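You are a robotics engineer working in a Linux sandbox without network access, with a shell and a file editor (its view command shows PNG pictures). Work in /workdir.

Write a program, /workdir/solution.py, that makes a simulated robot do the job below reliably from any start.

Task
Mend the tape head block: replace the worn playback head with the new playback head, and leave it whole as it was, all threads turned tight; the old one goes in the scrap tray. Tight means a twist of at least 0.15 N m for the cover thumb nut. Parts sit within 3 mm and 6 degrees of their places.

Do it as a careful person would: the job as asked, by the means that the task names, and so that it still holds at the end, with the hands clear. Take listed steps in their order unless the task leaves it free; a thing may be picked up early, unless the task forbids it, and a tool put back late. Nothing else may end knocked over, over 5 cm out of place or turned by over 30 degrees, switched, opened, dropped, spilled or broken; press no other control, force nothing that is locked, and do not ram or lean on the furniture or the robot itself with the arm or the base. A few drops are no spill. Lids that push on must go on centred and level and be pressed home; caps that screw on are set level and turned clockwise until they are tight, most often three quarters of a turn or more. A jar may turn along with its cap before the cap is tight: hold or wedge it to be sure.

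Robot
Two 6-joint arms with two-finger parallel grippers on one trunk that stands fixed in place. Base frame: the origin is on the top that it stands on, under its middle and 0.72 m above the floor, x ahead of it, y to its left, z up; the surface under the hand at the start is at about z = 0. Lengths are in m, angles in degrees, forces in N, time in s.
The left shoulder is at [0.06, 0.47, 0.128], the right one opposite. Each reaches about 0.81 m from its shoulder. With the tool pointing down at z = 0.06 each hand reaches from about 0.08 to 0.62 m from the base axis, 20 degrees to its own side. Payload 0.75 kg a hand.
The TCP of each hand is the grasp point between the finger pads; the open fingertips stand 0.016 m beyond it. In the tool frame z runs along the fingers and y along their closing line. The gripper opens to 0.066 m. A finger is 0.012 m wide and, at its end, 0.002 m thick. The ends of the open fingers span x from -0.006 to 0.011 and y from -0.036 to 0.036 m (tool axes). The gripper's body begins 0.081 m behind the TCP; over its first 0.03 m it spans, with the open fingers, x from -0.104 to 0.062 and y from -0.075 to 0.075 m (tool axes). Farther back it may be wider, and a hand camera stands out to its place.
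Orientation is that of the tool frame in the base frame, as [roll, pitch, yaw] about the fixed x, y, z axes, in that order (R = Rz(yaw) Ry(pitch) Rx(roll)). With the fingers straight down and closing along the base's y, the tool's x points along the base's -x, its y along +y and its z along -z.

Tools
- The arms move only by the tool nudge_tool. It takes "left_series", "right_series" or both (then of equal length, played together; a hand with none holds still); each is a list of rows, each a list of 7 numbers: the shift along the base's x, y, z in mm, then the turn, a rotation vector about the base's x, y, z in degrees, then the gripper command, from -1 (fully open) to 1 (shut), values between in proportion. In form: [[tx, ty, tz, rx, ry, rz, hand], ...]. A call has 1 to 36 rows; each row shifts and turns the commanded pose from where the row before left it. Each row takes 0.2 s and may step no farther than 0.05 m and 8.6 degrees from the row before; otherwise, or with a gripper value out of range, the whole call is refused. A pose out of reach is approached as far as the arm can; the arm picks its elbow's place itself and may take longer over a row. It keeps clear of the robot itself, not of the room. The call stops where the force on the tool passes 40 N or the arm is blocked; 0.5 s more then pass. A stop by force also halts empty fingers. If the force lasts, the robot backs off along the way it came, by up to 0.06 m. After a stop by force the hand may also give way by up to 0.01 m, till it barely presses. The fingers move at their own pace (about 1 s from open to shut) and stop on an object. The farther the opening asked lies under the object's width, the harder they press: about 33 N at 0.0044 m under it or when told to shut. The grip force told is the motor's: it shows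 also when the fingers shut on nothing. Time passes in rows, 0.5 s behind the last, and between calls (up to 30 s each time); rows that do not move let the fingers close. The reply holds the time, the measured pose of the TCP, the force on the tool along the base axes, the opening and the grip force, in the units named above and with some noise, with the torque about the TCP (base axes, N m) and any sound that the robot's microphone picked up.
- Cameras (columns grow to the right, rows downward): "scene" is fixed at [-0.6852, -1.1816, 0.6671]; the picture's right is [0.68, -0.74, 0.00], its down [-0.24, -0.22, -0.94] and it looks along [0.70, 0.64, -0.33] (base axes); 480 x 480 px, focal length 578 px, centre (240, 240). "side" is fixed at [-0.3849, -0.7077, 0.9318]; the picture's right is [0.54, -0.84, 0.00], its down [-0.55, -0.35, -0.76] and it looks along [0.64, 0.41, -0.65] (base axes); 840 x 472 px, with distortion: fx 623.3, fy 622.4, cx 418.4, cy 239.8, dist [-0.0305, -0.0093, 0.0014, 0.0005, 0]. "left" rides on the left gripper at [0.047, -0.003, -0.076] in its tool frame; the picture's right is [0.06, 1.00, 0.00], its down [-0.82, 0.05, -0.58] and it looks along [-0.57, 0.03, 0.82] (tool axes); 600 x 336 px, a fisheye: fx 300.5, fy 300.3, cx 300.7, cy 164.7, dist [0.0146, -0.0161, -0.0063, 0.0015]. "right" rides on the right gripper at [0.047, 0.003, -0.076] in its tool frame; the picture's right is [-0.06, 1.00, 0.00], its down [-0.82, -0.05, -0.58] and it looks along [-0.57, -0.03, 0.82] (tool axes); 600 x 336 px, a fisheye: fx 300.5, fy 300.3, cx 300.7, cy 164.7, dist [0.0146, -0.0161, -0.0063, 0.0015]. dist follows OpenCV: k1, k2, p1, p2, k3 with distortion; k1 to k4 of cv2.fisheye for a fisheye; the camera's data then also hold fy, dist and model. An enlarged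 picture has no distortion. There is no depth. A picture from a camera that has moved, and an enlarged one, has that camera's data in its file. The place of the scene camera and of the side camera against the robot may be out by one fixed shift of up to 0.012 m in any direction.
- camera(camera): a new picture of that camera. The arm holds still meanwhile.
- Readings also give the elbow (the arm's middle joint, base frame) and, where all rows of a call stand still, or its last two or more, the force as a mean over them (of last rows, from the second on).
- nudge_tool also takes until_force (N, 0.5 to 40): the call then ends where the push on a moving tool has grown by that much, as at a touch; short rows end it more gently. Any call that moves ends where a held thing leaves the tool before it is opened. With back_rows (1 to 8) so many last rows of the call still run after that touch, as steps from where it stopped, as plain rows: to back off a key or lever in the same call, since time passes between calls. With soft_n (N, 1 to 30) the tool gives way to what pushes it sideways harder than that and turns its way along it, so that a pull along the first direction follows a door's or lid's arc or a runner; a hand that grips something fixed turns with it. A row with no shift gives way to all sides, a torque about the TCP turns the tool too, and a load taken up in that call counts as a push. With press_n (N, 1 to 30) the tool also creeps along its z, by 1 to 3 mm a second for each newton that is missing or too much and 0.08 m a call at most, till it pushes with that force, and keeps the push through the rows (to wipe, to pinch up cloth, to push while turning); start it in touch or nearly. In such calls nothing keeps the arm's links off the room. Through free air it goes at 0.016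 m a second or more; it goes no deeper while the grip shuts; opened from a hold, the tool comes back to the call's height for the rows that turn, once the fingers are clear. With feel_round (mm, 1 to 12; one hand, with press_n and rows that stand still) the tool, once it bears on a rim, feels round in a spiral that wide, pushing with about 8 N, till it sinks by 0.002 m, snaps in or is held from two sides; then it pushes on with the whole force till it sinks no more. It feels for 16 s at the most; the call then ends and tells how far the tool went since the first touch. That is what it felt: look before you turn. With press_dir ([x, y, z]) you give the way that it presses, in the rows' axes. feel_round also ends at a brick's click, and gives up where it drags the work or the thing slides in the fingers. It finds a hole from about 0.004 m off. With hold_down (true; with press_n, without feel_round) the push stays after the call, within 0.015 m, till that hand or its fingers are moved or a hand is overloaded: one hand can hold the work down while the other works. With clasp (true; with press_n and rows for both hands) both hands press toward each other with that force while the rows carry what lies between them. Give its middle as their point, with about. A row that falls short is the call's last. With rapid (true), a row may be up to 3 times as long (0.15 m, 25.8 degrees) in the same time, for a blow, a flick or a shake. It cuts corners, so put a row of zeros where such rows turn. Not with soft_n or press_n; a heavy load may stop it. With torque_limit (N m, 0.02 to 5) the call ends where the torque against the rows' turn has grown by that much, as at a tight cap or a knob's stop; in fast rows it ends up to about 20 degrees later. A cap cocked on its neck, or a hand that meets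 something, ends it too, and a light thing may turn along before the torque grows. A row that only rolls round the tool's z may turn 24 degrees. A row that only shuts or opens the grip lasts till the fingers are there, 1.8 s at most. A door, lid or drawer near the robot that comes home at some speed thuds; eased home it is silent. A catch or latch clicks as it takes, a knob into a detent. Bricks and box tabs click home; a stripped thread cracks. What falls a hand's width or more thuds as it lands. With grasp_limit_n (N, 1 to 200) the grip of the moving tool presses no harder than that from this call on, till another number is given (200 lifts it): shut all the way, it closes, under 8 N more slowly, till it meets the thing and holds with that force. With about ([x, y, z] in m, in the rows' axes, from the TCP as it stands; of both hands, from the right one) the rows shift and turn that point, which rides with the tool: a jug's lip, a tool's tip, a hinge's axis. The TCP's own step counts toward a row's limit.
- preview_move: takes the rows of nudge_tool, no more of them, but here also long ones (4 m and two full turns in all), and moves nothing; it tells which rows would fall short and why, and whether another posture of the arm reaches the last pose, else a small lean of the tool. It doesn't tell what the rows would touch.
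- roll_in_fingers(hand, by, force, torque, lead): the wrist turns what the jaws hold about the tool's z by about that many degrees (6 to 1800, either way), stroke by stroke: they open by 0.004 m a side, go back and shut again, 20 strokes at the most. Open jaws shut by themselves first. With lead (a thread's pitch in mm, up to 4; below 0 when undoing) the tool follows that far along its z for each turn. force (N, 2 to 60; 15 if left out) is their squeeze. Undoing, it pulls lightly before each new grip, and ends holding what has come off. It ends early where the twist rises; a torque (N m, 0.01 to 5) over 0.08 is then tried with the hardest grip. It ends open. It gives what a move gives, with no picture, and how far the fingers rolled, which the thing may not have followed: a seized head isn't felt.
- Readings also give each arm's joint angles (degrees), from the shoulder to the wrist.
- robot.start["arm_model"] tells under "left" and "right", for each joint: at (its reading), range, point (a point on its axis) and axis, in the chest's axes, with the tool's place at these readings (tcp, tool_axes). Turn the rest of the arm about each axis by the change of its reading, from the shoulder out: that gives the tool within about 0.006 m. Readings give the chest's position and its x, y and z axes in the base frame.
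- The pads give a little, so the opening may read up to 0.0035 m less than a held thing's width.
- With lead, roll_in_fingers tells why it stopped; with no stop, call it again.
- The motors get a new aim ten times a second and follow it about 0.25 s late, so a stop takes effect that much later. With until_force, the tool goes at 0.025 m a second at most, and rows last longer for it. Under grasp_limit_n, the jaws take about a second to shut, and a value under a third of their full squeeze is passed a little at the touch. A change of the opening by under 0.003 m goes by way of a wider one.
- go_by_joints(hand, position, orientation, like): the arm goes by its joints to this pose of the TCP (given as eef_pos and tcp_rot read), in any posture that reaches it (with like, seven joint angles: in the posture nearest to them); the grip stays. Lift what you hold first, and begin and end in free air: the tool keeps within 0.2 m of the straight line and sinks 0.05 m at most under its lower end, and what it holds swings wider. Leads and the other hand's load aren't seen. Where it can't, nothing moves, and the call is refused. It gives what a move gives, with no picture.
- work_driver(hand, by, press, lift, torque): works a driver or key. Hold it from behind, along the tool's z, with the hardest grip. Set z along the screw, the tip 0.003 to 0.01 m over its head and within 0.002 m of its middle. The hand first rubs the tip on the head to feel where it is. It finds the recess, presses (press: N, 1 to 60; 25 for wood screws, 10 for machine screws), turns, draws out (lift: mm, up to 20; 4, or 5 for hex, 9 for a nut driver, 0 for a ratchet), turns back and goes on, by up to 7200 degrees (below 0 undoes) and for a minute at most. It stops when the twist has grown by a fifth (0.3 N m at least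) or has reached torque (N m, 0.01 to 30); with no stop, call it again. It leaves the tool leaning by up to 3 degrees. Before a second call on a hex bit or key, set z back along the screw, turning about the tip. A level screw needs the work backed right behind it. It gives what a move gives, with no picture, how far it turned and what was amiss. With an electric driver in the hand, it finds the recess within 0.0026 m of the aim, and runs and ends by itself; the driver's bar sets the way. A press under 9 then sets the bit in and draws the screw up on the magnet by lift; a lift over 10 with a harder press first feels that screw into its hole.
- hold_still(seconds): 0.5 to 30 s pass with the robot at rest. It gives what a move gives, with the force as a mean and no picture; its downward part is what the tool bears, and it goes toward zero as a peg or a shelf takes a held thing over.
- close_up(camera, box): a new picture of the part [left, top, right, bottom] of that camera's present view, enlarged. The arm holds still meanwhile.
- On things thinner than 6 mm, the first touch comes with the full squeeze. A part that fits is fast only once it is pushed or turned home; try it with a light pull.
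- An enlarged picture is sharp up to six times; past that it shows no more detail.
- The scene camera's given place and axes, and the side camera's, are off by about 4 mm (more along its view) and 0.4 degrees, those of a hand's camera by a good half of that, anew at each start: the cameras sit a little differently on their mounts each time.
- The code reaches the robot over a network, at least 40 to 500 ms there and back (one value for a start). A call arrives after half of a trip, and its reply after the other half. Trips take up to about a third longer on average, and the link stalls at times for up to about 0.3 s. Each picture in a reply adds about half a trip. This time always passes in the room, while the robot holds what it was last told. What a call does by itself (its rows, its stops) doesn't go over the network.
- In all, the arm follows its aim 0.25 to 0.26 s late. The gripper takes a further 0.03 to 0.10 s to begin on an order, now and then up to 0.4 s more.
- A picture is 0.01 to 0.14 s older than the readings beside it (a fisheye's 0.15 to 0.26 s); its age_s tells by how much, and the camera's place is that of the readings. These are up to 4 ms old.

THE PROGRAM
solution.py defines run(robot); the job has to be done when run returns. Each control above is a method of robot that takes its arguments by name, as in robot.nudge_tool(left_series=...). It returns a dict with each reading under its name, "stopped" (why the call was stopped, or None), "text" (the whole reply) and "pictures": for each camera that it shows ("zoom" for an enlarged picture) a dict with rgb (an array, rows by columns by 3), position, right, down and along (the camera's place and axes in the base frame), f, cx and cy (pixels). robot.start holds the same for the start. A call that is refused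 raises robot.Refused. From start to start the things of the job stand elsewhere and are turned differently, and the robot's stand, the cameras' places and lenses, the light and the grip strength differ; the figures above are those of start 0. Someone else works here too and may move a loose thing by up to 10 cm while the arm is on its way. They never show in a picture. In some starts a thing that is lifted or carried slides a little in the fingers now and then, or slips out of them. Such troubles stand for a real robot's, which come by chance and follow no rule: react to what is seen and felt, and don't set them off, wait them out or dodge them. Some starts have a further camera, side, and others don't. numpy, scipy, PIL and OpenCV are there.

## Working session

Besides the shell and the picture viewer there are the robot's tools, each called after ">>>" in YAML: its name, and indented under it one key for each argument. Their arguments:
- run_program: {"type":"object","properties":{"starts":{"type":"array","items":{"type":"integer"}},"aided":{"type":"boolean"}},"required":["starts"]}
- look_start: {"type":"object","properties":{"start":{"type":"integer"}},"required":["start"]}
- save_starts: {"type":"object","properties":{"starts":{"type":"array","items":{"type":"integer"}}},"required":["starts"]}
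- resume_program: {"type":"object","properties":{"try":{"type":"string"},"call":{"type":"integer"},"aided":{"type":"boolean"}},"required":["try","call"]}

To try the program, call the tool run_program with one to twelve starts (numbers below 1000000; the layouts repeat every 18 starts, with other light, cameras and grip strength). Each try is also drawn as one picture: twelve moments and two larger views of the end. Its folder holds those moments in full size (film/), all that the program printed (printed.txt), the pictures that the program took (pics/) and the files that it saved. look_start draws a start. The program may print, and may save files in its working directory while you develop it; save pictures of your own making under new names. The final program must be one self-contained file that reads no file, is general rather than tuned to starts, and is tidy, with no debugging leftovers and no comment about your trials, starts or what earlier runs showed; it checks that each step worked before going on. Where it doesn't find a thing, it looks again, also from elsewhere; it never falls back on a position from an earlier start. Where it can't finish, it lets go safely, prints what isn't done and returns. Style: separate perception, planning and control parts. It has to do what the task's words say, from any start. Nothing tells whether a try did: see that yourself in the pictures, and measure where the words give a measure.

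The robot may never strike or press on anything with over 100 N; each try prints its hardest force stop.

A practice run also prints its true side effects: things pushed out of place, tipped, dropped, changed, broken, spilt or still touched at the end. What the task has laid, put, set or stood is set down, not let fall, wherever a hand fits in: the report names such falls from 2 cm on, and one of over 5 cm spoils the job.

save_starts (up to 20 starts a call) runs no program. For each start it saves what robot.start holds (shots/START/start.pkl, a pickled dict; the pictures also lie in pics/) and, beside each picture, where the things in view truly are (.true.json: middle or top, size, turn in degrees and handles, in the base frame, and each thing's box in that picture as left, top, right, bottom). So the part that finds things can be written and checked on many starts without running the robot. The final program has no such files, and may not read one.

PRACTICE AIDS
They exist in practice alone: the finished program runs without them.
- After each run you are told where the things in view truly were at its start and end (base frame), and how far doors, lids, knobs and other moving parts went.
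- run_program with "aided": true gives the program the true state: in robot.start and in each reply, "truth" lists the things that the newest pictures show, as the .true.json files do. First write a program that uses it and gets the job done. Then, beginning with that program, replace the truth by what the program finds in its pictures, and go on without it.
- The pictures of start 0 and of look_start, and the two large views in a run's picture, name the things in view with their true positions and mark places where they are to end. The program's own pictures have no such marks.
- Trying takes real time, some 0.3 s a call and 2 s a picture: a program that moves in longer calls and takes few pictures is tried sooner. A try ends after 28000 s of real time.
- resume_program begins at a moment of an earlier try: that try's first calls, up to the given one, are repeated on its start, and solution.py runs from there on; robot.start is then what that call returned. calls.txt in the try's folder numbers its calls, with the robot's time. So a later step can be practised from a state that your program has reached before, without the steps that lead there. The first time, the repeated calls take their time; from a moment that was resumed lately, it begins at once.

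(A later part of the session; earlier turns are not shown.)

```bash
cd /workdir && cat dev/new/13_eyes.py dev/new/14_job.py
```

```text
# ======================================================================================================================
# Control: looking
# ======================================================================================================================

class Eyes:
    """Moves the cameras to find things, and keeps the bench up to date with what they show."""
    LOOKOUTS = ((0.22, 0.2, 0), (0.2, 0.27, -55), (0.24, 0.3, 40))  # x, y and heading of the left hand

    def __init__(self, bench, terrain, planner, hands):
        self.bench, self.terrain, self.planner, self.hands = bench, terrain, planner, hands
        self.world = bench.world
        self.outlook = []

    def survey(self, lookout):
        """Takes wide pictures of the whole table with both cameras."""
        x, y, heading = lookout
        self.outlook = []
        for limb in self.planner.limbs:
            arm, side = self.hands.use(limb), np.sign(limb.chain.shoulder[1])
            arm.opening = arm.OPEN
            for lean in (-26, -2, 22):
                self.hands.go(hand_pose((x, side * y, 0.3), side * heading, lean))
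                self.outlook.append(arm.look(wide=True))
            if limb.table_colour is None:
                limb.table_colour = commonest_colour(self.outlook[-3:])

    def look_at(self, spot, distance, taken=(), limb=None):
        """Takes a picture of a spot from another side than the looks taken so far."""
        postures = {key: value for key, value in self.hands.postures().items() if limb in (None, key)}
        limb, pose = self.planner.viewpoint(spot, distance, taken, postures)
        arm = self.hands.use(limb)
        arm.opening = arm.OPEN
        self.hands.go(pose)
        return arm.look()

    def calibrate(self, limb):
        """Measures where a camera sits from the fingers in its pictures, and its arm's errors from the block."""
        block, taken = self.bench.block, []
        for _ in range(2):
            look = self.look_at(apply(self.bench.pose(block), 0.04 * UP), 0.2, taken, limb)
            guess, covariance = self.world.expect(limb.sight_of_fingers)
            look.blocked[:] = False
            fit = search(look, finger_shape(look.gap), guess, 2 * covariance + spread(0.3, 0.02))
            if fit.support > 0.5:
                self.world.learn(limb.sight_of_fingers, Fit(fit.pose, fit.covariance + spread(0.2, 0.05)))
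            look.block_fingers(inv(self.world[limb.mount]), look.gap)
            self.confirm(block, look)
            taken.append(look)

    def _follow(self, look, name, shape, model, slacks, sure, screens=()):
        """Fits a shape near where it is expected, giving it more slack till the fit is sure; gives the best fit."""
        guess, covariance = self.world.expect(model)
        best, needed = Fit(guess, covariance), None
        for slack in slacks:
            fit = search(look, shape, guess, 2 * (covariance + slack) + spread(0.5, 0.2), screens)
            if fit.support > best.support + 0.05:
                best, needed = fit, slack
            if best.support > sure:
                break
        if best.support > 0.7 * sure:
            self.world.loosen(name, needed)
            self.world.learn(model, best)
            return True
        return False

    def _held_screen(self, look):
        part = self.hands.part
        return [(part.shape, inv(self.world[look.limb.mount]) @ self.hands.in_hand)] if part else []

    def track(self, thing, look):
        """Updates a thing's pose from a picture; tells whether the picture shows it about where it was."""
        look.limb.moved_to(look.angles)
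        turn = 100 * MM / thing.size.max()
        level = frame(axes=self.world[thing.name][:3, :3].T)
        slacks = [spread((shift, shift, 0), (0, 0, shift * turn / 1.5), level) for shift in (0.3, 5)]
        model = look.limb.sight_of(thing.name, look.angles)
        sure = 0.66 if thing is self.bench.block else 0.52
        return self._follow(look, thing.name, thing.shape, model, slacks, sure, self._held_screen(look))

    def confirm(self, thing, look):
        if not self.track(thing, look):
            self.bench.lose(thing, self.world[thing.name])
            raise Trouble(f'the {thing.name} is not where it was')

    def see_held(self, look):
        """Updates the held part's pose, which may have slid in the fingers."""
        part = self.hands.part
        if not self.hands.still_holding():
            raise Trouble(f'the {part.name} has slipped out of the fingers')
        pads = inv(self.hands.in_hand) @ flat(3 * MM, 0, 12 * MM)
        slacks = [spread((sideways, 0.05, down), (0.1, 2.5 * down, 0.1), pads)
                  for sideways, down in ((0.15, 0.15), (0.7, 3.5), (3.5, 3.5))]
        return self._follow(look, 'held', part.shape, look.limb.sight_of_held('held'), slacks, 0.6)

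    def shows_bare(self, look, part, pose):
        """Whether the picture shows nothing but table where the held part is to lie."""
        corners = apply(pose, part.shape.corners)
        steps = [np.arange(low - 8 * MM, high + 8 * MM, 3 * MM) for low, high in zip(corners.min(0), corners.max(0))]
        points = plane_grid(*steps[:2], 0.0)
        colour, shown = look.at(look.colour('table'), points)
        near = part.shape.hides(apply(inv(pose), pose[:3, 3] + UP), apply(inv(pose), points.reshape(-1, 3)), 8 * MM)
        into_part = inv(self.hands.held_pose)
        hidden = part.shape.hides(apply(into_part, look.camera[:3, 3]), apply(into_part, points.reshape(-1, 3)), 3 * MM)
        return np.sum((shown & (colour < 0.1)).ravel() & near & ~hidden) * (3 * MM) ** 2 < 0.0004

    def seating(self, part, expected, doubt):
        """A part's pose against its seat, as pictures from two sides show it; None if it is not there.

        The doubt is that in the height, in millimetres, of the pose at which it is expected.
        """
        bench, taken, supports = self.bench, [], []
        others = bench.block_without(part)
        self.world.declare('seating', part.seat @ expected, spread((1, 1, doubt), (1.5, 1.5, 3)))
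        for _ in range(2):
            spot = apply(bench.pose(bench.block) @ self.world['seating'], UP * part.size[2] / 2)
            look = self.look_at(spot, 0.15, taken)
            self.confirm(bench.block, look)
            block = inv(look.camera) @ bench.pose(bench.block)

            def model(values):
                return block @ values['seating'], {'seating': np.eye(6)}
            guess, covariance = self.world.expect(model)
            fit = search(look, part.shape, guess, covariance + spread(0.4, 0.3), [(others, block)])
            self.world.learn(model, Fit(fit.pose, fit.covariance + spread(0.2, 0.2)))
            supports.append(fit.support)
            taken.append(look)
        return inv(part.seat) @ self.world['seating'] if np.mean(supports) > 0.4 else None

    def find(self, thing):
        """Looks for a lost thing: where it was last, round about there, and then all over the table."""
        tried = []
        for spot in self._leads(thing, tried):
            if all(np.linalg.norm(spot - other) > 0.015 for other in tried) and self._examine(thing, spot):
                return
            tried.append(spot)
        raise Trouble(f'the {thing.name} was not found')

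    def _floors(self, thing, spot, radius):
        """The heights of the broad level surfaces near a spot that the thing may lie on."""
        bench, floors = self.bench, [0.0]
        if thing in bench.parts and np.linalg.norm((spot - bench.pose(bench.block)[:3, 3])[:2]) < radius + 0.12:
            floors += [0.016] + [0.062] * (bench.cover.state == 'seated')
        return floors

    def _sweep(self, look, thing, centre, radius, avoided=()):
        heights = self.terrain.known([thing])

        def allowed(points):
            gaps = [np.linalg.norm(points - spot, axis=2) > 0.015 for spot in avoided]
            return np.all([np.abs(heights[self.terrain.cells(points)] - centre[2]) < 0.012, *gaps], 0)
        return Sweep(look, thing, centre, radius, allowed).best_places(thing.lies())

    def _leads(self, thing, tried):
        """Spots, on the surface under it, where the thing may be."""
        if thing.last_seen is not None:
            last, taken = apply(thing.last_seen, thing.middle) * [1, 1, 0], []
            if apply(thing.last_seen, thing.shape.corners)[:, 2].min() < 0.008:
                yield last
            for _ in range(3):
                taken.append(self.look_at(last, 0.26, taken))
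                found = []
                for floor in self._floors(thing, last, 0.14):
                    scores, poses = self._sweep(taken[-1], thing, last + floor * UP, 0.14, tried)
                    found.append((scores.max(), apply(poses[scores.argmax()], thing.middle) * [1, 1, 0] + floor * UP))
                score, spot = max(found, key=lambda pair: pair[0])
                if score > 0.012:
                    yield spot
        for index, lookout in enumerate(self.LOOKOUTS):
            if index or thing.last_seen is not None:
                self.survey(lookout)
            yield from self.terrain.leads(thing, self.outlook)[:3] * [1, 1, 0]

    def _examine(self, thing, spot):
        """Looks at a spot from three sides, and takes the thing's pose from the pictures if they show it there."""
        size, lies = thing.size.max(), thing.lies()
        looks, scores, poses = [], [], []

        def fitted(look, pose):
            prior = spread((3, 3, 7), (3.5, 3.5, 4), frame(thing.middle, pose[:3, :3].T))
            return search(look, thing.shape, inv(look.camera) @ pose, prior)

        for _ in range(3):
            looks.append(self.look_at(spot + UP * thing.size[2] / 2, 0.13 + 0.55 * size, looks))
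            swept = self._sweep(looks[-1], thing, spot, 0.025 + 0.45 * size)
            scores.append(swept[0])
            poses.append(swept[1])
            best = poses[-1][scores[-1].argmax()]
            if len(looks) == 1 and fitted(looks[0], best).support < 0.3:
                return False
            spot = np.append(apply(best, thing.middle)[:2], spot[2])
        total, rivals = np.sum(scores, 0), []
        for index in np.argsort(-total):
            distinct = all(apart(lies[index], lies[other])[1] > 40 for other in rivals)
            if distinct and len(rivals) < 4 and (not rivals or total[index] > 0.6 * total.max()):
                rivals.append(index)
        fits = {index: [fitted(look, pose[index]) for look, pose in zip(looks, poses)] for index in rivals}
        index = max(rivals, key=lambda index: sum(fit.evidence for fit in fits[index]) + 200 * total[index])
        if np.median([fit.support for fit in fits[index]]) < 0.4:
            return False
        if thing.colour and thing is not self.bench.block and max(
                look.colour_share(thing, fit.pose) for look, fit in zip(looks, fits[index])) < 0.25:
            return False
        return self._adopt(thing, looks, fits[index], [pose[index] for pose in poses])

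    def _adopt(self, thing, looks, fits, poses):
        """Takes in a thing that was found; the looks together tell whether it lies on something."""
        first = int(np.argmax([fit.support for fit in fits]))
        pose, small = poses[first], thing in self.bench.parts
        level = frame(axes=pose[:3, :3].T)
        tilt = 3 if pose[2, 2] < 0.9 else 0.5 if small else 0.05
        self.world.declare(thing.name, pose, spread((20, 20, 7 if small else 0.3), (tilt, tilt, 8), level))
        looks[first].limb.moved_to(looks[first].angles)
        self.world.learn(looks[first].limb.sight_of(thing.name, looks[first].angles), fits[first])
        if not any([self.track(thing, look) for look in looks if look is not looks[first]]):
            return False
        sunk = pose[2, 3] - self.world[thing.name][2, 3]
        if sunk > -4 * MM:
            on_floor = Fit(raised(self.world[thing.name], sunk), spread((100, 100, 0.3), 30, level))
            self.world.learn(lambda values: (values[thing.name], {thing.name: np.eye(6)}), on_floor)
        self.bench.mark(thing, 'loose')
        self.terrain.explain(thing)
        return True
# ======================================================================================================================
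# Control: the job
# ======================================================================================================================

class Job:
    """The steps of the repair. Each checks its result, and is begun anew from what is then known if it fails."""
    TRIES = 6
    STROKE = 164.0
    TIGHT = 0.2  # N m beyond the wrist's friction, with a margin over what the nuts need
    TIGHT_ENOUGH = 0.26  # N m at which to stop turning

    def __init__(self, robot):
        self.link, self.bench = Link(robot), Bench()
        limbs = [Limb(side, robot.start, self.bench.world) for side in ('left', 'right')]
        self.terrain = Terrain(self.bench, [limb.chain.shoulder for limb in limbs])
        self.planner = Planner(self.bench, self.terrain, limbs)
        self.hands = Hands(self.link, self.bench, self.planner)
        self.eyes = Eyes(self.bench, self.terrain, self.planner, self.hands)

    def steps(self):
        bench = self.bench
        steps = [('clear the view', self.hands.withdraw), ('find the head block', self.find_block)]
        steps += [(f'find the {thing.name}', self.locate, thing) for thing in (bench.tray, bench.new)]
        steps += [(f'take off the {part.name}', self.take_off, part) for part in (*bench.nuts, bench.cover, bench.shield)]
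        steps += [('put the worn head in the scrap tray', self.scrap, bench.worn)]
        steps += [(f'fit the {part.name}', self.put_on, part) for part in (bench.new, bench.shield, bench.cover)]
        return steps + [(f'tighten the {nut.name}', self.screw_on, nut) for nut in bench.nuts]

    def run(self, steps):
        for index, (name, step, *arguments) in enumerate(steps):
            if not self.attempt(name, step, *arguments):
                print('Not done: ' + '; '.join(name for name, *_ in steps[index:]) + '.')
                break
        else:
            print('The head block is mended.')
        self.attempt('free the hands', self.free_hands)
        self.attempt('clear the hands', self.hands.park)

    def attempt(self, name, step, *arguments):
        for failures in range(self.TRIES):
            try:
                if failures:
                    self.recover()
                step(*arguments)
                return True
            except Trouble as trouble:
                print(f'Could not {name} yet: {trouble}.')
        return False

    def recover(self):
        """Gets the working hand into free air, and makes the planner shy of the pose at which it failed."""
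        arm = self.hands.arm
        if arm:
            self.planner.failures.append((arm.side, arm.pose))
            if self.hands.still_holding():
                arm.touch(within_reach(arm.chain, raised(arm.pose, self.hands.part.depth + 0.01)), 25, 6 * MM)
            else:
                arm.set_fingers(max(arm.opening, arm.gap + 6 * MM))
                arm.touch(within_reach(arm.chain, drawn_back(arm.pose, 0.035)), 25, 6 * MM)

    def find_block(self):
        """Surveys the table, finds the block and calibrates both arms on it."""
        self.eyes.survey(self.eyes.LOOKOUTS[0])
        outlook = self.eyes.outlook
        self.terrain.chart(outlook)
        self.locate(self.bench.block)
        for limb in sorted(self.planner.limbs, key=lambda limb: limb is not self.hands.arm.limb):
            self.eyes.calibrate(limb)
        self.terrain.chart(outlook)

    def locate(self, *things):
        """Finds those of the things that are lost. A part lost over its seat may have dropped back onto it."""
        for thing in things:
            if thing.state == 'lost':
                self.free_hands()
                if not (thing in self.bench.parts and self.dropped_on_seat(thing)):
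                    self.eyes.find(thing)

    def dropped_on_seat(self, part):
        if part.last_seen is None:
            return False
        place = inv(self.bench.pose(self.bench.block) @ part.seat) @ part.last_seen
        if np.linalg.norm(place[:2, 3]) > 0.012:
            return False
        offset = self.eyes.seating(part, flat(0, 0, min(part.depth / 2, 5 * MM)), 5)
        if offset is not None:
            self.bench.mark(part, 'seated', offset)
        return offset is not None

    def free_hands(self):
        if self.hands.arm and self.hands.still_holding():
            self.carry(self.hands.part, self.planner.aside, self.set_down)

    def carry(self, part, goals, finish):
        """Brings a part to one of the goals for it, setting it down on the way where a new grip is needed."""
        for _ in range(4):
            if part.state != 'held':
                self.locate(self.bench.block, part)
                move = self.planner.next_move(part, self.bench.pose(part), goals(part))
                self.pick(part, move.limb, move.grip)
            move = self.planner.next_move(part, self.hands.held_pose, goals(part), self.hands.hold())
            if move.final:
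                return finish(part, move.pose)
            self.set_down(part, move.pose)
        raise Trouble(f'the {part.name} gets no nearer to its place')

    def reach_for(self, part, limb, tool, opening):
        """Brings the open fingers round a part, to a pose of the tool in its frame, looking twice on the way."""
        bench, arm = self.bench, self.hands.use(limb)
        landmark = bench.block if part.state == 'seated' else part

        def aim(distance):
            return drawn_back(bench.pose(part) @ tool, distance)
        farthest = next((distance for distance in (0.06, 0.05, 0.04)
                         if np.isfinite(self.planner.strain(limb, aim(distance)))), 0.035)
        arm.opening = arm.OPEN
        self.hands.go(aim(farthest))
        self.eyes.confirm(landmark, arm.look())
        arm.opening = opening
        arm.slide(aim(0.022), 12 * MM)
        self.eyes.confirm(landmark, arm.look())
        arm.settle(aim(0.02), across=0.8 * MM, along=2 * MM)
        arm.slide(aim(0))
        arm.settle(aim(0), across=1.2 * MM, along=1.5 * MM, tries=3)
        return arm

    def pick(self, part, limb, grip):
        seated = part.state == 'seated'
        lift = part.depth - part.rise + 0.012 if seated else 0.022
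        arm = self.reach_for(part, limb, grip.pose, grip.width + (8.5 if seated else 14) * MM)
        self.hands.close_on(part, grip)
        arm.slide(raised(arm.pose, lift))
        self.eyes.see_held(arm.look())

    def lower(self, tool, forces, enough):
        """Lowers the held part, pressing with each force in turn till it is low enough; gives its height then.

        The first argument gives the tool's pose for a height of the part above its place.
        """
        arm = self.hands.arm
        for force in forces:
            height = (arm.pose - tool(0))[2, 3]
            if height > enough:
                arm.touch(raised(arm.pose, -height - 7 * MM), force)
                if not self.hands.still_holding():
                    raise Trouble('the part has slipped out of the fingers')
        return (arm.pose - tool(0))[2, 3]

    def set_down(self, part, pose, carrier=None):
        """Lays the held part at a pose on the table, or in the carrier, which may have moved since it was seen."""
        bench, hands, arm = self.bench, self.hands, self.hands.arm
        place = inv(bench.pose(carrier)) @ pose if carrier else pose

        def tool(height):
            return raised(bench.pose(carrier) @ place if carrier else place, height) @ inv(hands.in_hand)
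        hands.go(within_reach(arm.chain, tool(0.035)))
        look = arm.look()
        self.eyes.see_held(look)
        if carrier:
            self.eyes.confirm(carrier, look)
        elif not self.eyes.shows_bare(look, part, pose):
            self.terrain.occupy(pose[:3, 3])
            raise Trouble(f'something lies where the {part.name} was to go')
        arm.slide(tool(0.008), 9 * MM)
        arm.settle(tool(0.008), across=2 * MM, along=3 * MM, tries=3)
        if self.lower(tool, (5, 7), 2 * MM) > 6 * MM:
            self.terrain.occupy(pose[:3, 3])
            raise Trouble(f'the {part.name} met something above the table')
        pose = flat(*(hands.held_pose - pose)[:2, 3]) @ pose
        bench.world.declare(part.name, pose, spread((1.5, 1.5, 0.3), (0.3, 0.3, 2), frame(axes=pose[:3, :3].T)))
        if hands.hold()[1].from_above:
            bench.mark(part, 'loose')
        else:
            bench.lose(part, pose)
        hands.let_go(14 * MM)

    def take_off(self, part):
        self.locate(self.bench.block, part)
        if part in self.bench.nuts and part.state == 'seated':
            self.unscrew(part)
        self.carry(part, self.planner.aside, self.set_down)

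    def scrap(self, part):
        tray = self.bench.tray
        self.locate(self.bench.block, tray, part)
        if not self.lies_in(part, tray):
            self.carry(part, self.planner.in_tray, lambda part, pose: self.set_down(part, pose, tray))
            self.bench.lose(part, self.bench.world[part.name])
            self.locate(part)
            if not self.lies_in(part, tray):
                raise Trouble(f'the {part.name} lies beside the tray')

    def lies_in(self, part, tray):
        if part.state != 'loose':
            return False
        corners = apply(inv(self.bench.pose(tray)) @ self.bench.pose(part), part.shape.corners)
        return np.all(np.abs(corners[:, :2]) < tray.size[:2] / 2)

    def put_on(self, part, rest=0.0):
        """Puts a part on its seat, where it comes to rest that far above it."""
        def sits():
            distance, angle = apart(flat(0, 0, np.clip(part.rise, 0, rest)), part.offset)
            return part.state == 'seated' and distance < 2.8 * MM and (angle < 6 or part in self.bench.nuts)
        self.locate(self.bench.block, part)
        if not sits():
            self.carry(part, self.planner.on_seat, lambda part, pose: self.insert(part, pose, rest))
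            self.check_seating(part)
            if not sits():
                raise Trouble(f'the {part.name} does not sit right')

    def check_seating(self, part):
        offset = self.eyes.seating(part, part.offset, 3)
        if offset is None:
            self.bench.lose(part, self.bench.pose(part))
            raise Trouble(f'the {part.name} is not on its seat')
        self.bench.mark(part, 'seated', offset)

    def insert(self, part, pose, rest):
        """Lines the held part up over its seat, by pictures that show both, and presses it home."""
        bench, hands, arm = self.bench, self.hands, self.hands.arm
        place = raised(inv(bench.pose(bench.block)) @ pose, rest)
        entry = part.depth - rest

        def tool(height):
            return raised(bench.pose(bench.block) @ place, height) @ inv(hands.in_hand)
        for move, height in ((hands.go, 0.015), (arm.slide, 0.003)):
            move(tool(entry + height))
            look = arm.look()
            self.eyes.see_held(look)
            self.eyes.confirm(bench.block, look)
        arm.settle(tool(entry + 0.003), across=0.35 * MM, along=1.5 * MM)
        forces, enough = ((6, 16), -np.inf) if part is bench.new else ((6, 8), 1.5 * MM)
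        height = self.lower(tool, forces, enough)
        if height > entry - 3 * MM:
            arm.feel_round()
            height = self.lower(tool, forces, enough)
        if height > 3 * MM:
            raise Trouble(f'the {part.name} sticks {height:.3f} m above its seat')
        bench.mark(part, 'seated', flat(0, 0, rest))
        hands.let_go(8.5 * MM)

    def turn(self, nut, way, rounds, squeeze):
        """Turns a nut, clockwise if the way is 1, in rounds of four strokes, following it along its thread."""
        limb, tool = self.planner.turning(nut, way * self.STROKE)
        arm = self.reach_for(nut, limb, tool, 0.03)
        for _ in range(rounds):
            arm.strokes(way * self.STROKE, 4, squeeze)
            self.bench.mark(nut, 'seated', flat(0, 0, np.clip(nut.rise - way * 1.6 * MM, 0, THREAD)))
            self.eyes.confirm(self.bench.block, arm.look())
            arm.settle(self.bench.pose(nut) @ tool, across=0.7 * MM, along=1.5 * MM, tries=5)
        return arm

    def unscrew(self, nut):
        if nut.rise < THREAD - 2 * MM:
            self.turn(nut, -1, 2 + int((THREAD - nut.rise) / (1.6 * MM)), 200)
            self.hands.back_off()
            self.check_seating(nut)
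            if nut.rise < THREAD - 2 * MM:
                raise Trouble(f'the {nut.name} has not come up its thread')

    def screw_on(self, nut):
        self.put_on(nut, THREAD)
        arm = self.turn(nut, 1, min(1 + int(nut.rise / (1.6 * MM)), 4), 10)
        torque = 0.0
        for _ in range(4):
            if torque < self.TIGHT:
                torque = self.tighten(arm)
        self.hands.back_off()
        self.check_seating(nut)
        if torque < self.TIGHT or nut.rise > 2.5 * MM:
            raise Trouble(f'the {nut.name} took {torque:.2f} N m and stands {nut.rise:.4f} m above the cover')
        print(f'The {nut.name} is tight: {torque:.2f} N m.')

    def tighten(self, arm):
        """One slow stroke with the hardest grip; gives the highest torque that the nut took."""
        frictions = []
        for _ in range(3):
            arm.roll(3)
            frictions.append(arm.twisting)
        arm.set_fingers(0, grasp_limit_n=200)
        turned, torques = 9, [0.0]
        while turned < self.STROKE - 5 and torques[-1] < self.TIGHT_ENOUGH:
            arm.roll(5)
            turned += 5
            torques.append(arm.twisting - np.mean(frictions))
        arm.set_fingers(0.03)
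        arm.roll(-turned)
        return max(torques)


def run(robot):
    job = Job(robot)
    job.run(job.steps())
```

```bash
cd /workdir && cat dev/new/02_shape.py dev/new/03_models.py dev/new/04_view.py dev/new/05_fit.py
```

```text
# ======================================================================================================================
# Perception: models of the things
# ======================================================================================================================

class Shape:
    """A rigid thing as convex solids, which hide what is behind them, with points on its edges and coloured faces."""

    def __init__(self, spacing=2.0):
        self.spacing = spacing * MM
        self.solids = []
        self.edges = np.zeros((0, 14))  # point, tangent, two face normals, whether the surface is smooth, weight
        self.paint = np.zeros((0, 7))  # point, normal, area

    @property
    def corners(self):
        return np.vstack([corners for *_, corners in self.solids])

    def _edge(self, a, b, normal_a, normal_b, smooth, weight):
        if weight > 0:
            length = np.linalg.norm(b - a)
            count = max(1, round(length / self.spacing))
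            rest = [*(b - a) / length, *normal_a, *normal_b, smooth, weight * min(1.0, 1.5 * length / self.spacing)]
            points = a + np.outer((np.arange(count) + 0.5) / count, b - a)
            self.edges = np.vstack([self.edges, np.hstack([points, np.tile(rest, (count, 1))])])

    def _face(self, corner, side_a, side_b):
        """Colours a parallelogram."""
        shares = [(np.arange(count) + 0.5) / count
                  for count in (1 + int(np.linalg.norm(side) / (4 * self.spacing)) for side in (side_a, side_b))]
        points = corner + plane_grid(*shares, 0).reshape(-1, 3)[:, :2] @ [side_a, side_b]
        normal = np.cross(side_a, side_b)
        rest = [*unit(normal), np.linalg.norm(normal) / len(points)]
        self.paint = np.vstack([self.paint, np.hstack([points, np.tile(rest, (len(points), 1))])])

    def _solid(self, planes, offsets, corners):
        middle = (corners.min(0) + corners.max(0)) / 2
        self.solids.append((planes, offsets, middle, np.linalg.norm(corners - middle, axis=1).max(), corners))

    def prism(self, outline, bottom, top, weights=(1, 1, 1), painted=False):
        """Adds an upright prism; the weights tell how well its bottom, side and top edges show."""
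        ring = np.asarray(outline, float) * MM
        along = np.roll(ring, -1, 0) - ring
        normals = unit(np.column_stack([along[:, 1], -along[:, 0], 0 * along[:, 0]]))
        low, high = at_height(ring, bottom * MM), at_height(ring, top * MM)
        for i, normal in enumerate(normals):
            j = (i + 1) % len(ring)
            self._edge(low[i], low[j], normal, -UP, False, weights[0])
            self._edge(low[i], high[i], normal, normals[i - 1], normal @ normals[i - 1] > 0.85, weights[1])
            self._edge(high[i], high[j], normal, UP, False, weights[2])
            if painted:
                self._face(low[i], low[j] - low[i], high[i] - low[i])
        if painted:
            self._face(high.min(0), *np.diag(np.ptp(high, axis=0))[:2])
        offsets = np.concatenate([np.sum(normals * low, 1), [top * MM, -bottom * MM]])
        self._solid(np.vstack([normals, UP, -UP]), offsets, np.vstack([low, high]))
        return self

    def mark(self, points, normal=UP, weight=1.0, closed=True):
        """Adds a line drawn on a face."""
        points = np.asarray(points, float) * MM
        for i in range(len(points) - (not closed)):
            self._edge(points[i], points[(i + 1) % len(points)], normal, normal, False, weight)
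        return self

    def add(self, other, pose, painted=False):
        """Adds another shape at a pose."""
        def carried(rows, vectors):
            turned = [rows[:, k:k + 3] @ pose[:3, :3].T for k in range(3, 3 + 3 * vectors, 3)]
            return np.hstack([apply(pose, rows[:, :3]), *turned, rows[:, 3 + 3 * vectors:]])
        self.edges = np.vstack([self.edges, carried(other.edges, 3)])
        if painted:
            self.paint = np.vstack([self.paint, carried(other.paint, 1)])
        for planes, offsets, _, _, corners in other.solids:
            planes = planes @ pose[:3, :3].T
            self._solid(planes, offsets + planes @ pose[:3, 3], apply(pose, corners))
        return self

    def hides(self, eye, points, margin=-0.15 * MM):
        """Which of the points the solids, grown by a margin, hide from the eye."""
        hidden = np.zeros(len(points), bool)
        rays = points - eye
        directions = unit(rays)
        for planes, offsets, middle, radius, _ in self.solids:
            miss = np.sum((middle - eye) ** 2) - (directions @ (middle - eye)) ** 2
            near = np.flatnonzero((miss < (radius + abs(margin)) ** 2) & ~hidden)
            if len(near):
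                rate = rays[near] @ planes.T
                rate[np.abs(rate) < 1e-12] = 1e-12
                crossing = (offsets + margin - planes @ eye) / rate
                enter = np.where(rate < 0, crossing, 0).max(1)
                leave = np.where(rate > 0, crossing, 1).min(1)
                hidden[near[enter < np.minimum(leave, 1)]] = True
        return hidden

    def edges_seen_from(self, eye):
        """The edge points that the shape itself leaves in view of the eye."""
        sight = unit(eye - self.edges[:, :3])
        a, b = np.sum(self.edges[:, 6:9] * sight, 1), np.sum(self.edges[:, 9:12] * sight, 1)
        edges = self.edges[np.where(self.edges[:, 12] > 0, (a > 0) != (b > 0), np.maximum(a, b) > 0.03)]
        return edges[~self.hides(eye, edges[:, :3])]

    def paint_seen_from(self, eye):
        """The coloured points in view of the eye, and the area that each of them shows to it."""
        areas = self.paint[:, 6] * np.sum(self.paint[:, 3:6] * unit(eye - self.paint[:, :3]), 1)
        shown = (areas > 0) & ~self.hides(eye, self.paint[:, :3])
        return self.paint[shown, :3], areas[shown]


def rectangle(length, width, x=0.0, y=0.0):
    return np.array([[-1, -1], [1, -1], [1, 1], [-1, 1]]) * [length / 2, width / 2] + [x, y]


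def circle(diameter, x=0.0, y=0.0, sides=24):
    angles = np.arange(sides) * 2 * np.pi / sides
    return np.column_stack([np.cos(angles), np.sin(angles)]) * diameter / 2 * (1 + 3.3 / sides ** 2) + [x, y]


def at_height(outline, z):
    return np.column_stack([outline, np.full(len(outline), z)])
STUDS = (-88.0, 88.0)
PLAY = 48.0
THREAD = 6 * MM  # how far a nut rises before it is free of its stud's thread


def head_shape():
    """A tape head standing on its plug, its curved face toward -y."""
    def outline(half):
        radius = (half ** 2 + 4.8 ** 2) / (2 * 4.8)
        angles = np.linspace(-1, 1, 9) * np.arcsin(half / radius)
        face = np.column_stack([radius * np.sin(angles), radius * (1 - np.cos(angles)) - half])
        return np.vstack([face, [[half, half], [-half, half]]])
    shape = Shape(1.5).prism(rectangle(12, 12), 0.7, 7, (0.5, 0.7, 0)).prism(outline(10.7), 7, 29, (0.7, 0.7, 0))
    return shape.prism(outline(10.85), 29, 31.9, (1, 0.7, 1), painted=True)


def plate_shape():
    """The head block without the parts that come off, its tape guides toward -y."""
    shape = Shape(2.5).prism(rectangle(209.2, 119.1), 4.3, 15.8, (0.5, 0.5, 1))
    for side in (-1, 1):
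        for y in (-51.2, 51.2):
            shape.mark(at_height(circle(5.2, side * 96.3, y, 12), 17.2))
        shape.prism(circle(16, side * 80, -41), 17, 41.3, (0, 0, 0))
        shape.prism(circle(20, side * 80, -41), 41.3, 43.3, (0, 0, 1))
        shape.mark(at_height(circle(8.45, side * 80, -41, 12), 43.3))
    for x in STUDS:
        shape.prism(circle(13.5, x, 0), 17, 58, (0, 0.5, 0.7)).prism(circle(6, x, 0, 12), 58, 73.3, (0, 0.3, 0.3))
    for x in (-PLAY, 0, PLAY):
        shape.prism(rectangle(24.1, 24.1, x), 17, 26.3, (1, 0.7, 0.5))
        shape.mark(at_height(rectangle(13.8, 13.8, x), 26.3), weight=0.3)
    for x in (-PLAY, 0):
        shape.add(head_shape(), flat(x * MM, 0, 19 * MM))
    return shape


def cover_shape():
    shape = Shape(2.5).prism(rectangle(200, 47.7), 0.4, 4, painted=True)
    for x in STUDS:
        shape.mark(at_height(circle(7.5, x, 0, 16), 4))
    return shape.prism(rectangle(55, 14.6), 4, 17.8, (0.5, 0.5, 0.7))


def nut_shape():
    shape = Shape(1.5).prism(circle(20.8), 0.2, 15.1, (0.7, 0.7, 1))
    for z, normal in ((15.1, UP), (0.2, -UP)):
        shape.mark(at_height(circle(6.7, sides=12), z), normal)
    return shape


def shield_shape():
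    """The hum shield, open below, its window toward -y."""
    shape = Shape(1.5).prism(rectangle(31.2, 31.2), 0.3, 39, (1, 0.7, 0.8), painted=True)
    shape.mark(at_height(rectangle(26, 26), 0.3), -UP)
    window = [(-12.6, -15.6, 12), (12.6, -15.6, 12), (12.6, -15.6, 35.4), (-12.6, -15.6, 35.4)]
    return shape.mark(window, np.array([0.0, -1.0, 0.0]))


def tray_shape():
    shape = Shape(2.5).prism(rectangle(124, 104), 0, 4, (0, 0, 0.5), painted=True)
    for side in (-1, 1):
        shape.prism(rectangle(3, 104, side * 63.5, 0), 0, 22, (0.5, 0, 0.8))
        shape.prism(rectangle(124, 3, 0, side * 53.5), 0, 22, (0.5, 0, 0.8))
    return shape


def finger_shape(gap):
    """The outline of the fingertips as the hand's camera sees it, in the tool's frame."""
    shape = Shape(1.5)
    for side in (-1, 1):
        for line in ([(9.1, 0, 15.5), (-1.05, 0, 14.9), (-15.5, 3.9, -27.3)], [(9.1, 1.1, 15.5), (14.7, 13.3, -12.6)]):
            shape.mark((np.array(line) + [0, gap / MM / 2, 0]) * [1, side, 1], unit([0.57, 0, -0.82]), closed=False)
    return shape


FINGER_PIECES = (
    ((9.1, 0, 15.5), (-1.05, 0, 14.9), (9.1, 1.1, 15.5), (-27.5, 7.1, -62), (20, 25, -39), (21.5, 4.5, -44)),
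    ((21.5, 4.5, -44), (27, 5, -50), (27.5, 70, -50), (-27.5, 7.1, -62), (-10, 70, -70), (25, 5, -66)),
)


def finger_points(gap, pieces=FINGER_PIECES, steps=8):
    """For each convex piece of the two fingers, points that fill it, in the tool's frame."""
    shares = np.linspace(0, 1, steps)[:, None, None, None]
    for side in (-1, 1):
        for piece in pieces:
            corners = (np.array(piece) * MM + [0, gap / 2, 0]) * [1, side, 1]
            yield (corners * shares + corners[:, None] * (1 - shares)).reshape(-1, 3)
# ======================================================================================================================
# Perception: pictures
# ======================================================================================================================

# Hue, its leeway and the least saturation of each colour, all taken against the colour of the table.
COLOURS = {'teal': (163, 22, 0.22), 'red': (-4, 14, 0.6), 'blue': (120, 22, 0.28), 'brass': (-70, 20, 0.35),
           'brown': (-20, 22, 0.18), 'wood': (-45, 20, 0.22)}


def ramp(value, low, high):
    return np.clip((value - low) / (high - low), 0, 1)


class View:
    """A picture with its camera."""

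    def __init__(self, picture):
        rgb = picture['rgb'][:, :, :3].astype(np.float32)
        self.size = np.array(rgb.shape[1::-1])
        axes = np.column_stack([picture['right'], picture['down'], picture['along']])
        self.pose_as_read = frame(picture['position'], Rotation.from_matrix(axes).as_matrix())
        self.focal = np.array([picture['f'], picture.get('fy', picture['f'])])
        self.centre = np.array([picture['cx'], picture['cy']]) - 0.5
        self.fisheye = np.asarray(picture['dist'], float) if picture.get('model') == 'fisheye' else None
        self.tone = cv2.GaussianBlur(np.sqrt(rgb + 8), (0, 0), 0.7)
        soft = cv2.GaussianBlur(rgb, (0, 0), 1.0) + 6
        self.chroma, self.light = np.log(soft[..., ::2] / soft[..., 1:2]), soft.mean(2)
        self.blocked = np.zeros(rgb.shape[:2], bool)

    def project(self, points):
        """The pixels of points given in the camera's frame."""
        if self.fisheye is None:
            plane = np.clip(points[..., :2] / np.maximum(points[..., 2:], 1e-4), -50, 50)
        else:
            radius = np.maximum(np.hypot(points[..., 0], points[..., 1]), 1e-9)
            angle = np.minimum(np.arctan2(radius, points[..., 2]), 1.45)
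            plane = points[..., :2] * (angle * np.polyval([*self.fisheye[::-1], 1], angle ** 2) / radius)[..., None]
        return plane * self.focal + self.centre

    def block_fingers(self, tool_in_camera, gap):
        """Rules out the pixels that the fingers cover, and the dark corners of the lens."""
        mask = np.zeros(self.blocked.shape, np.uint8)
        for points in finger_points(gap):
            points = apply(tool_in_camera, points)
            pixels = np.rint(np.clip(self.project(points[points[:, 2] > 0.004]), -4000, 4000)).astype(np.int32)
            cv2.fillConvexPoly(mask, cv2.convexHull(pixels), 1)
        self.blocked = ndimage.binary_dilation(mask, iterations=int(3 + self.focal[0] / 200))
        if self.fisheye is not None:
            rows, columns = np.indices(mask.shape)
            self.blocked |= np.hypot(columns - self.centre[0], rows - self.centre[1]) > self.focal[0]

    def shows(self, pixels, border=3):
        """Which pixels lie in the picture and clear of the fingers."""
        inside = np.all((pixels >= border) & (pixels <= self.size - 1 - border), -1)
        index = np.clip(np.rint(pixels), 0, self.size - 1).astype(int)
        return inside & ~self.blocked[index[..., 1], index[..., 0]]

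    def likeness(self, colour, table):
        """How well each pixel matches a colour, from 0 to 1, given the chroma and brightness of the table."""
        chroma = self.chroma - table[:2].astype(np.float32)
        saturation, light = np.linalg.norm(chroma, axis=2), self.light / np.float32(table[2])
        if colour == 'table':
            return ramp(saturation, 0.1, 0.05) * ramp(light, 0.25, 0.35)
        if colour is None:
            contrast = np.abs(np.log(light / cv2.GaussianBlur(light, (0, 0), 12)))
            return np.maximum(ramp(saturation, 0.06, 0.12), ramp(contrast, 0.2, 0.4))
        hue, leeway, least = COLOURS[colour]
        miss = np.abs(wrap(np.degrees(np.arctan2(chroma[..., 1], chroma[..., 0])) - hue))
        return ramp(miss, 1.5 * leeway, leeway) * ramp(saturation, 0.7 * least, 1.2 * least)


def sample(image, pixels):
    pixels = pixels.astype(np.float32)
    return cv2.remap(image, pixels[..., 0], pixels[..., 1], cv2.INTER_LINEAR, borderMode=cv2.BORDER_REPLICATE)
# ======================================================================================================================
# Perception: fitting models to pictures
# ======================================================================================================================

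def clarity(strength):
    """How sure an edge of this strength is, from 0 to 1."""
    return strength ** 2 / (strength ** 2 + 0.25 ** 2)


class Trace:
    """The edges of a shape as a view would show them, with the shape at a pose in the camera's frame."""

    def __init__(self, view, shape, pose, screens=()):
        edges = shape.edges_seen_from(inv(pose)[:3, 3])
        points = apply(pose, edges[:, :3])
        keep = (points[:, 2] > 0.01) & view.shows(view.project(points))
        for screen, screen_pose in screens:
            back = inv(screen_pose)
            keep[keep] = ~screen.hides(back[:3, 3], apply(back, points[keep]), margin=0.0)
        edges, points = edges[keep], points[keep]
        self.view, self.pixels = view, view.project(points)
        along = view.project(points + 1e-4 * edges[:, 3:6] @ pose[:3, :3].T) - self.pixels
        self.along = unit(along)
        self.across = self.along[:, ::-1] * [1, -1]
        self.weights = edges[:, 13] * np.minimum(np.linalg.norm(along, axis=1) * shape.spacing / 1e-4 / 5.0, 1.0)
        slope = np.stack([np.sum((view.project(points + 1e-5 * axis) - self.pixels) * self.across, 1) / 1e-5
                          for axis in pose[:3, :3].T], 1)
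        self.slopes = np.hstack([slope, np.cross(edges[:, :3], slope)])

    def contrast(self, reach):
        """The strength of edges at whole pixels across each edge point, from -reach to reach."""
        lines = self.pixels[:, None] + np.arange(-reach - 1, reach + 2)[:, None] * self.across[:, None]
        taps = [sample(self.view.tone, lines + k * self.along[:, None]) for k in (-2, 0, 2)]
        profile = sum(taps) / 3
        across = np.linalg.norm(profile[:, 2:] - profile[:, :-2], axis=2) / 2
        along = np.linalg.norm(taps[2] - taps[0], axis=2)[:, 1:-1] / 4
        return np.maximum(across - along, 0) * self.view.shows(lines[:, 1:-1], 1)

    def match(self, tolerance):
        """For each edge point the offset to the likeliest edge in the picture, and the trust in it."""
        reach = int(np.ceil(2.5 * tolerance)) + 2
        strength = self.contrast(reach)
        left, middle, right = strength[:, :-2], strength[:, 1:-1], strength[:, 2:]
        peak = (middle > left) & (middle >= right)
        offsets = np.arange(1 - reach, reach) + peak * (left - right) / np.minimum(left + right - 2 * middle, -1e-6) / 2
        odds = peak * clarity(middle) * np.exp(-0.5 * (offsets / tolerance) ** 2)
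        best = (np.arange(len(odds)), odds.argmax(1))
        return offsets[best], odds[best] ** 2 / (odds.sum(1) + 1e-6)


@dataclass
class Fit:
    """A pose, its covariance in its own frame, and the share of the shape's edges that the picture bears out."""
    pose: np.ndarray
    covariance: np.ndarray
    support: float = 0.0
    length: float = 0.0

    @property
    def evidence(self):
        return (self.support - 0.35) * self.length


def refine(view, shape, guess, prior, screens, start, tolerances=(5, 3.5, 2.5, 1.8, 1.2, 1.0, 1.0)):
    """Draws the shape's edges onto those in the picture, held to a guess by a prior covariance."""
    pose, stiffness = start, np.linalg.inv(prior)
    for tolerance in tolerances:
        trace = Trace(view, shape, pose, screens)
        if trace.weights.sum() < 6:
            return Fit(guess, prior)
        offsets, trust = trace.match(tolerance)
        pull, step = untwist(inv(pose) @ guess), np.zeros(6)
        for _ in range(3):
            misfit = (offsets - trace.slopes @ step) / tolerance
            weights = trust * trace.weights / (1 + misfit ** 2) / (4 * tolerance ** 2)
            information = trace.slopes.T @ (trace.slopes * weights[:, None]) + stiffness
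            step = np.linalg.solve(information, trace.slopes.T @ (weights * offsets) + stiffness @ pull)
        pose = pose @ twist(step)
    return Fit(pose, np.linalg.inv(information), np.average(trust, weights=trace.weights), trace.weights.sum())


def search(view, shape, guess, prior, screens=()):
    """Fits a shape near a guess. Blur changes a thing's apparent size, so the distance that this gives is doubted."""
    eye = inv(guess)[:3, 3]
    along_sight = np.append(eye, [0, 0, 0]) * 1.5 * np.linalg.norm(eye) / view.focal[0] / np.ptp(shape.edges[:, :2])
    doubt = np.outer(along_sight, along_sight)
    fit = comb(view, shape, guess, prior + doubt, screens)
    return Fit(fit.pose, fit.covariance + 2 * doubt, fit.support, fit.length)


def comb(view, shape, guess, prior, screens):
    """Looks through the spread of the prior, from coarse to fine, and refines the best poses found there."""
    trace = Trace(view, shape, guess, screens)
    if trace.weights.sum() < 6:
        return Fit(guess, prior)
    root = np.linalg.cholesky(prior)
    slopes = trace.slopes @ root
    wander = np.sqrt(np.average(np.sum(slopes ** 2, 1), weights=trace.weights))
    if wander < 2.0:
        return refine(view, shape, guess, prior, screens, guess, (3, 2, 1.4, 1.0, 1.0))
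    reach = int(min(3.5 * wander, 120)) + 4
    chosen = np.arange(0, len(slopes), max(1, len(slopes) // 350))
    clear = clarity(trace.contrast(reach)[chosen])
    clear = np.maximum(clear - cv2.blur(clear, (21, 1)), 0).astype(np.float32)
    slopes, weights = slopes[chosen], trace.weights[chosen] / trace.weights[chosen].sum()
    gram = slopes.T @ (slopes * weights[:, None])
    random = np.random.default_rng(0)
    pool, blur = random.normal(size=(4000, 6)) * 1.2, max(wander / 4, 1.5)
    while True:
        field = cv2.GaussianBlur(clear, (0, 0), sigmaX=blur, sigmaY=1e-3) * blur
        index = np.clip(np.rint(pool @ slopes.T).astype(int) + reach, 0, 2 * reach)
        scores = field[np.arange(len(field)), index] @ weights - 0.002 * np.sum(pool ** 2, 1)
        rest, best = pool[np.argsort(-scores)[:600]], []
        while len(rest) and len(best) < 12:
            best.append(rest[0])
            rest = rest[np.sum((rest - rest[0]) @ gram * (rest - rest[0]), 1) > max(blur, 2.5) ** 2]
        if blur <= 1.5:
            break
        jitter = np.linalg.cholesky(np.linalg.inv(gram * 3 / blur ** 2 + np.eye(6)))
        pool = np.vstack([best] + [centre + random.normal(size=(200, 6)) @ jitter.T for centre in best])
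        blur = max(blur / 1.6, 1.5)
    fits = [refine(view, shape, guess, prior, screens, guess @ twist(root @ draw)) for draw in best[:3]]
    return max(fits, key=lambda fit: fit.support)


class Sweep:
    """Slides a thing, lying in various ways, over a level square and scores its edges and colour at every place."""
    DIRECTIONS = 12

    def __init__(self, look, thing, centre, radius, allowed):
        """The last argument tells for points on the square whether the thing could lie there."""
        self.view, self.camera, self.shape, self.centre = look, look.camera, thing.shape, centre
        extent = np.linalg.norm(self.shape.corners, axis=1).max()
        pixel = np.linalg.norm(self.camera[:3, 3] - centre) / look.focal[0]
        self.cell = max(min(extent / 30, 3 * MM), 2 * pixel)
        self.reach, self.border = int(radius / self.cell), int(extent / self.cell) + 2
        self.tone = cv2.GaussianBlur(look.tone, (0, 0), 0.35 * self.cell / pixel)
        self.colour = look.colour(thing.colour)
        self.allowed = allowed(self.grid(self.reach, 0))
        self.layers = {}

    def grid(self, reach, level):
        steps = np.arange(-reach, reach + 1) * self.cell
        return self.centre + plane_grid(steps, steps, level * self.cell)

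    def layer(self, level):
        """What speaks for an edge in each direction, and last for the colour, in a plane above the square."""
        if level not in self.layers:
            pixels = self.view.project(apply(inv(self.camera), self.grid(self.reach + self.border, level)))
            down, right = np.gradient(sample(self.tone, pixels), axis=(0, 1))
            maps = []
            for angle in np.arange(self.DIRECTIONS) * np.pi / self.DIRECTIONS:
                across, along = (np.linalg.norm(down * np.float32(a) + right * np.float32(b), axis=2)
                                 for a, b in ((-np.sin(angle), np.cos(angle)), (np.cos(angle), np.sin(angle))))
                clear = clarity(np.maximum(across - 1.5 * along, 0) / 2)
                maps.append(clear - 0.6 * cv2.blur(clear, (9, 9)) - 0.15)
            maps.append(sample(self.colour, pixels) - 0.35)
            self.layers[level] = np.array(maps) * self.view.shows(pixels)
        return self.layers[level]

    def best_place(self, lie):
        """The highest score of the thing lying as in a pose about the origin, and its pose where it has that score."""
        eye = self.camera[:3, 3] - self.centre
        edges = self.shape.edges_seen_from(apply(inv(lie), eye))
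        paint, areas = self.shape.paint_seen_from(apply(inv(lie), eye))
        stride = 1 + len(edges) // 140
        points, tangents = apply(lie, edges[::stride, :3]), edges[::stride, 3:6] @ lie[:3, :3].T
        tangents -= (points - eye) * tangents[:, 2:] / (points - eye)[:, 2:]
        kinds = np.rint(np.arctan2(tangents[:, 1], tangents[:, 0]) / np.pi * self.DIRECTIONS) % self.DIRECTIONS
        weights = edges[::stride, 13] * stride * np.minimum(np.linalg.norm(tangents, axis=1), 1) * self.shape.spacing
        cells = np.rint(np.vstack([points, apply(lie, paint)]) / self.cell).astype(int) + [self.border, self.border, 0]
        kinds = np.concatenate([kinds, np.full(len(paint), -1)]).astype(int)
        weights = np.concatenate([weights, areas / (8 * self.cell)]).astype(np.float32)
        scores, size = np.where(self.allowed, 0, -1).astype(np.float32), len(self.allowed)
        for (x, y, level), kind, weight in zip(cells.tolist(), kinds, weights):
            scores += weight * self.layer(level)[kind, x:x + size, y:y + size]
        best = np.array(np.unravel_index(scores.argmax(), scores.shape))
        return scores.max(), frame(self.centre) @ flat(*(best - self.reach) * self.cell) @ lie

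    def best_places(self, lies):
        scores, poses = zip(*map(self.best_place, lies))
        return np.array(scores), poses
```

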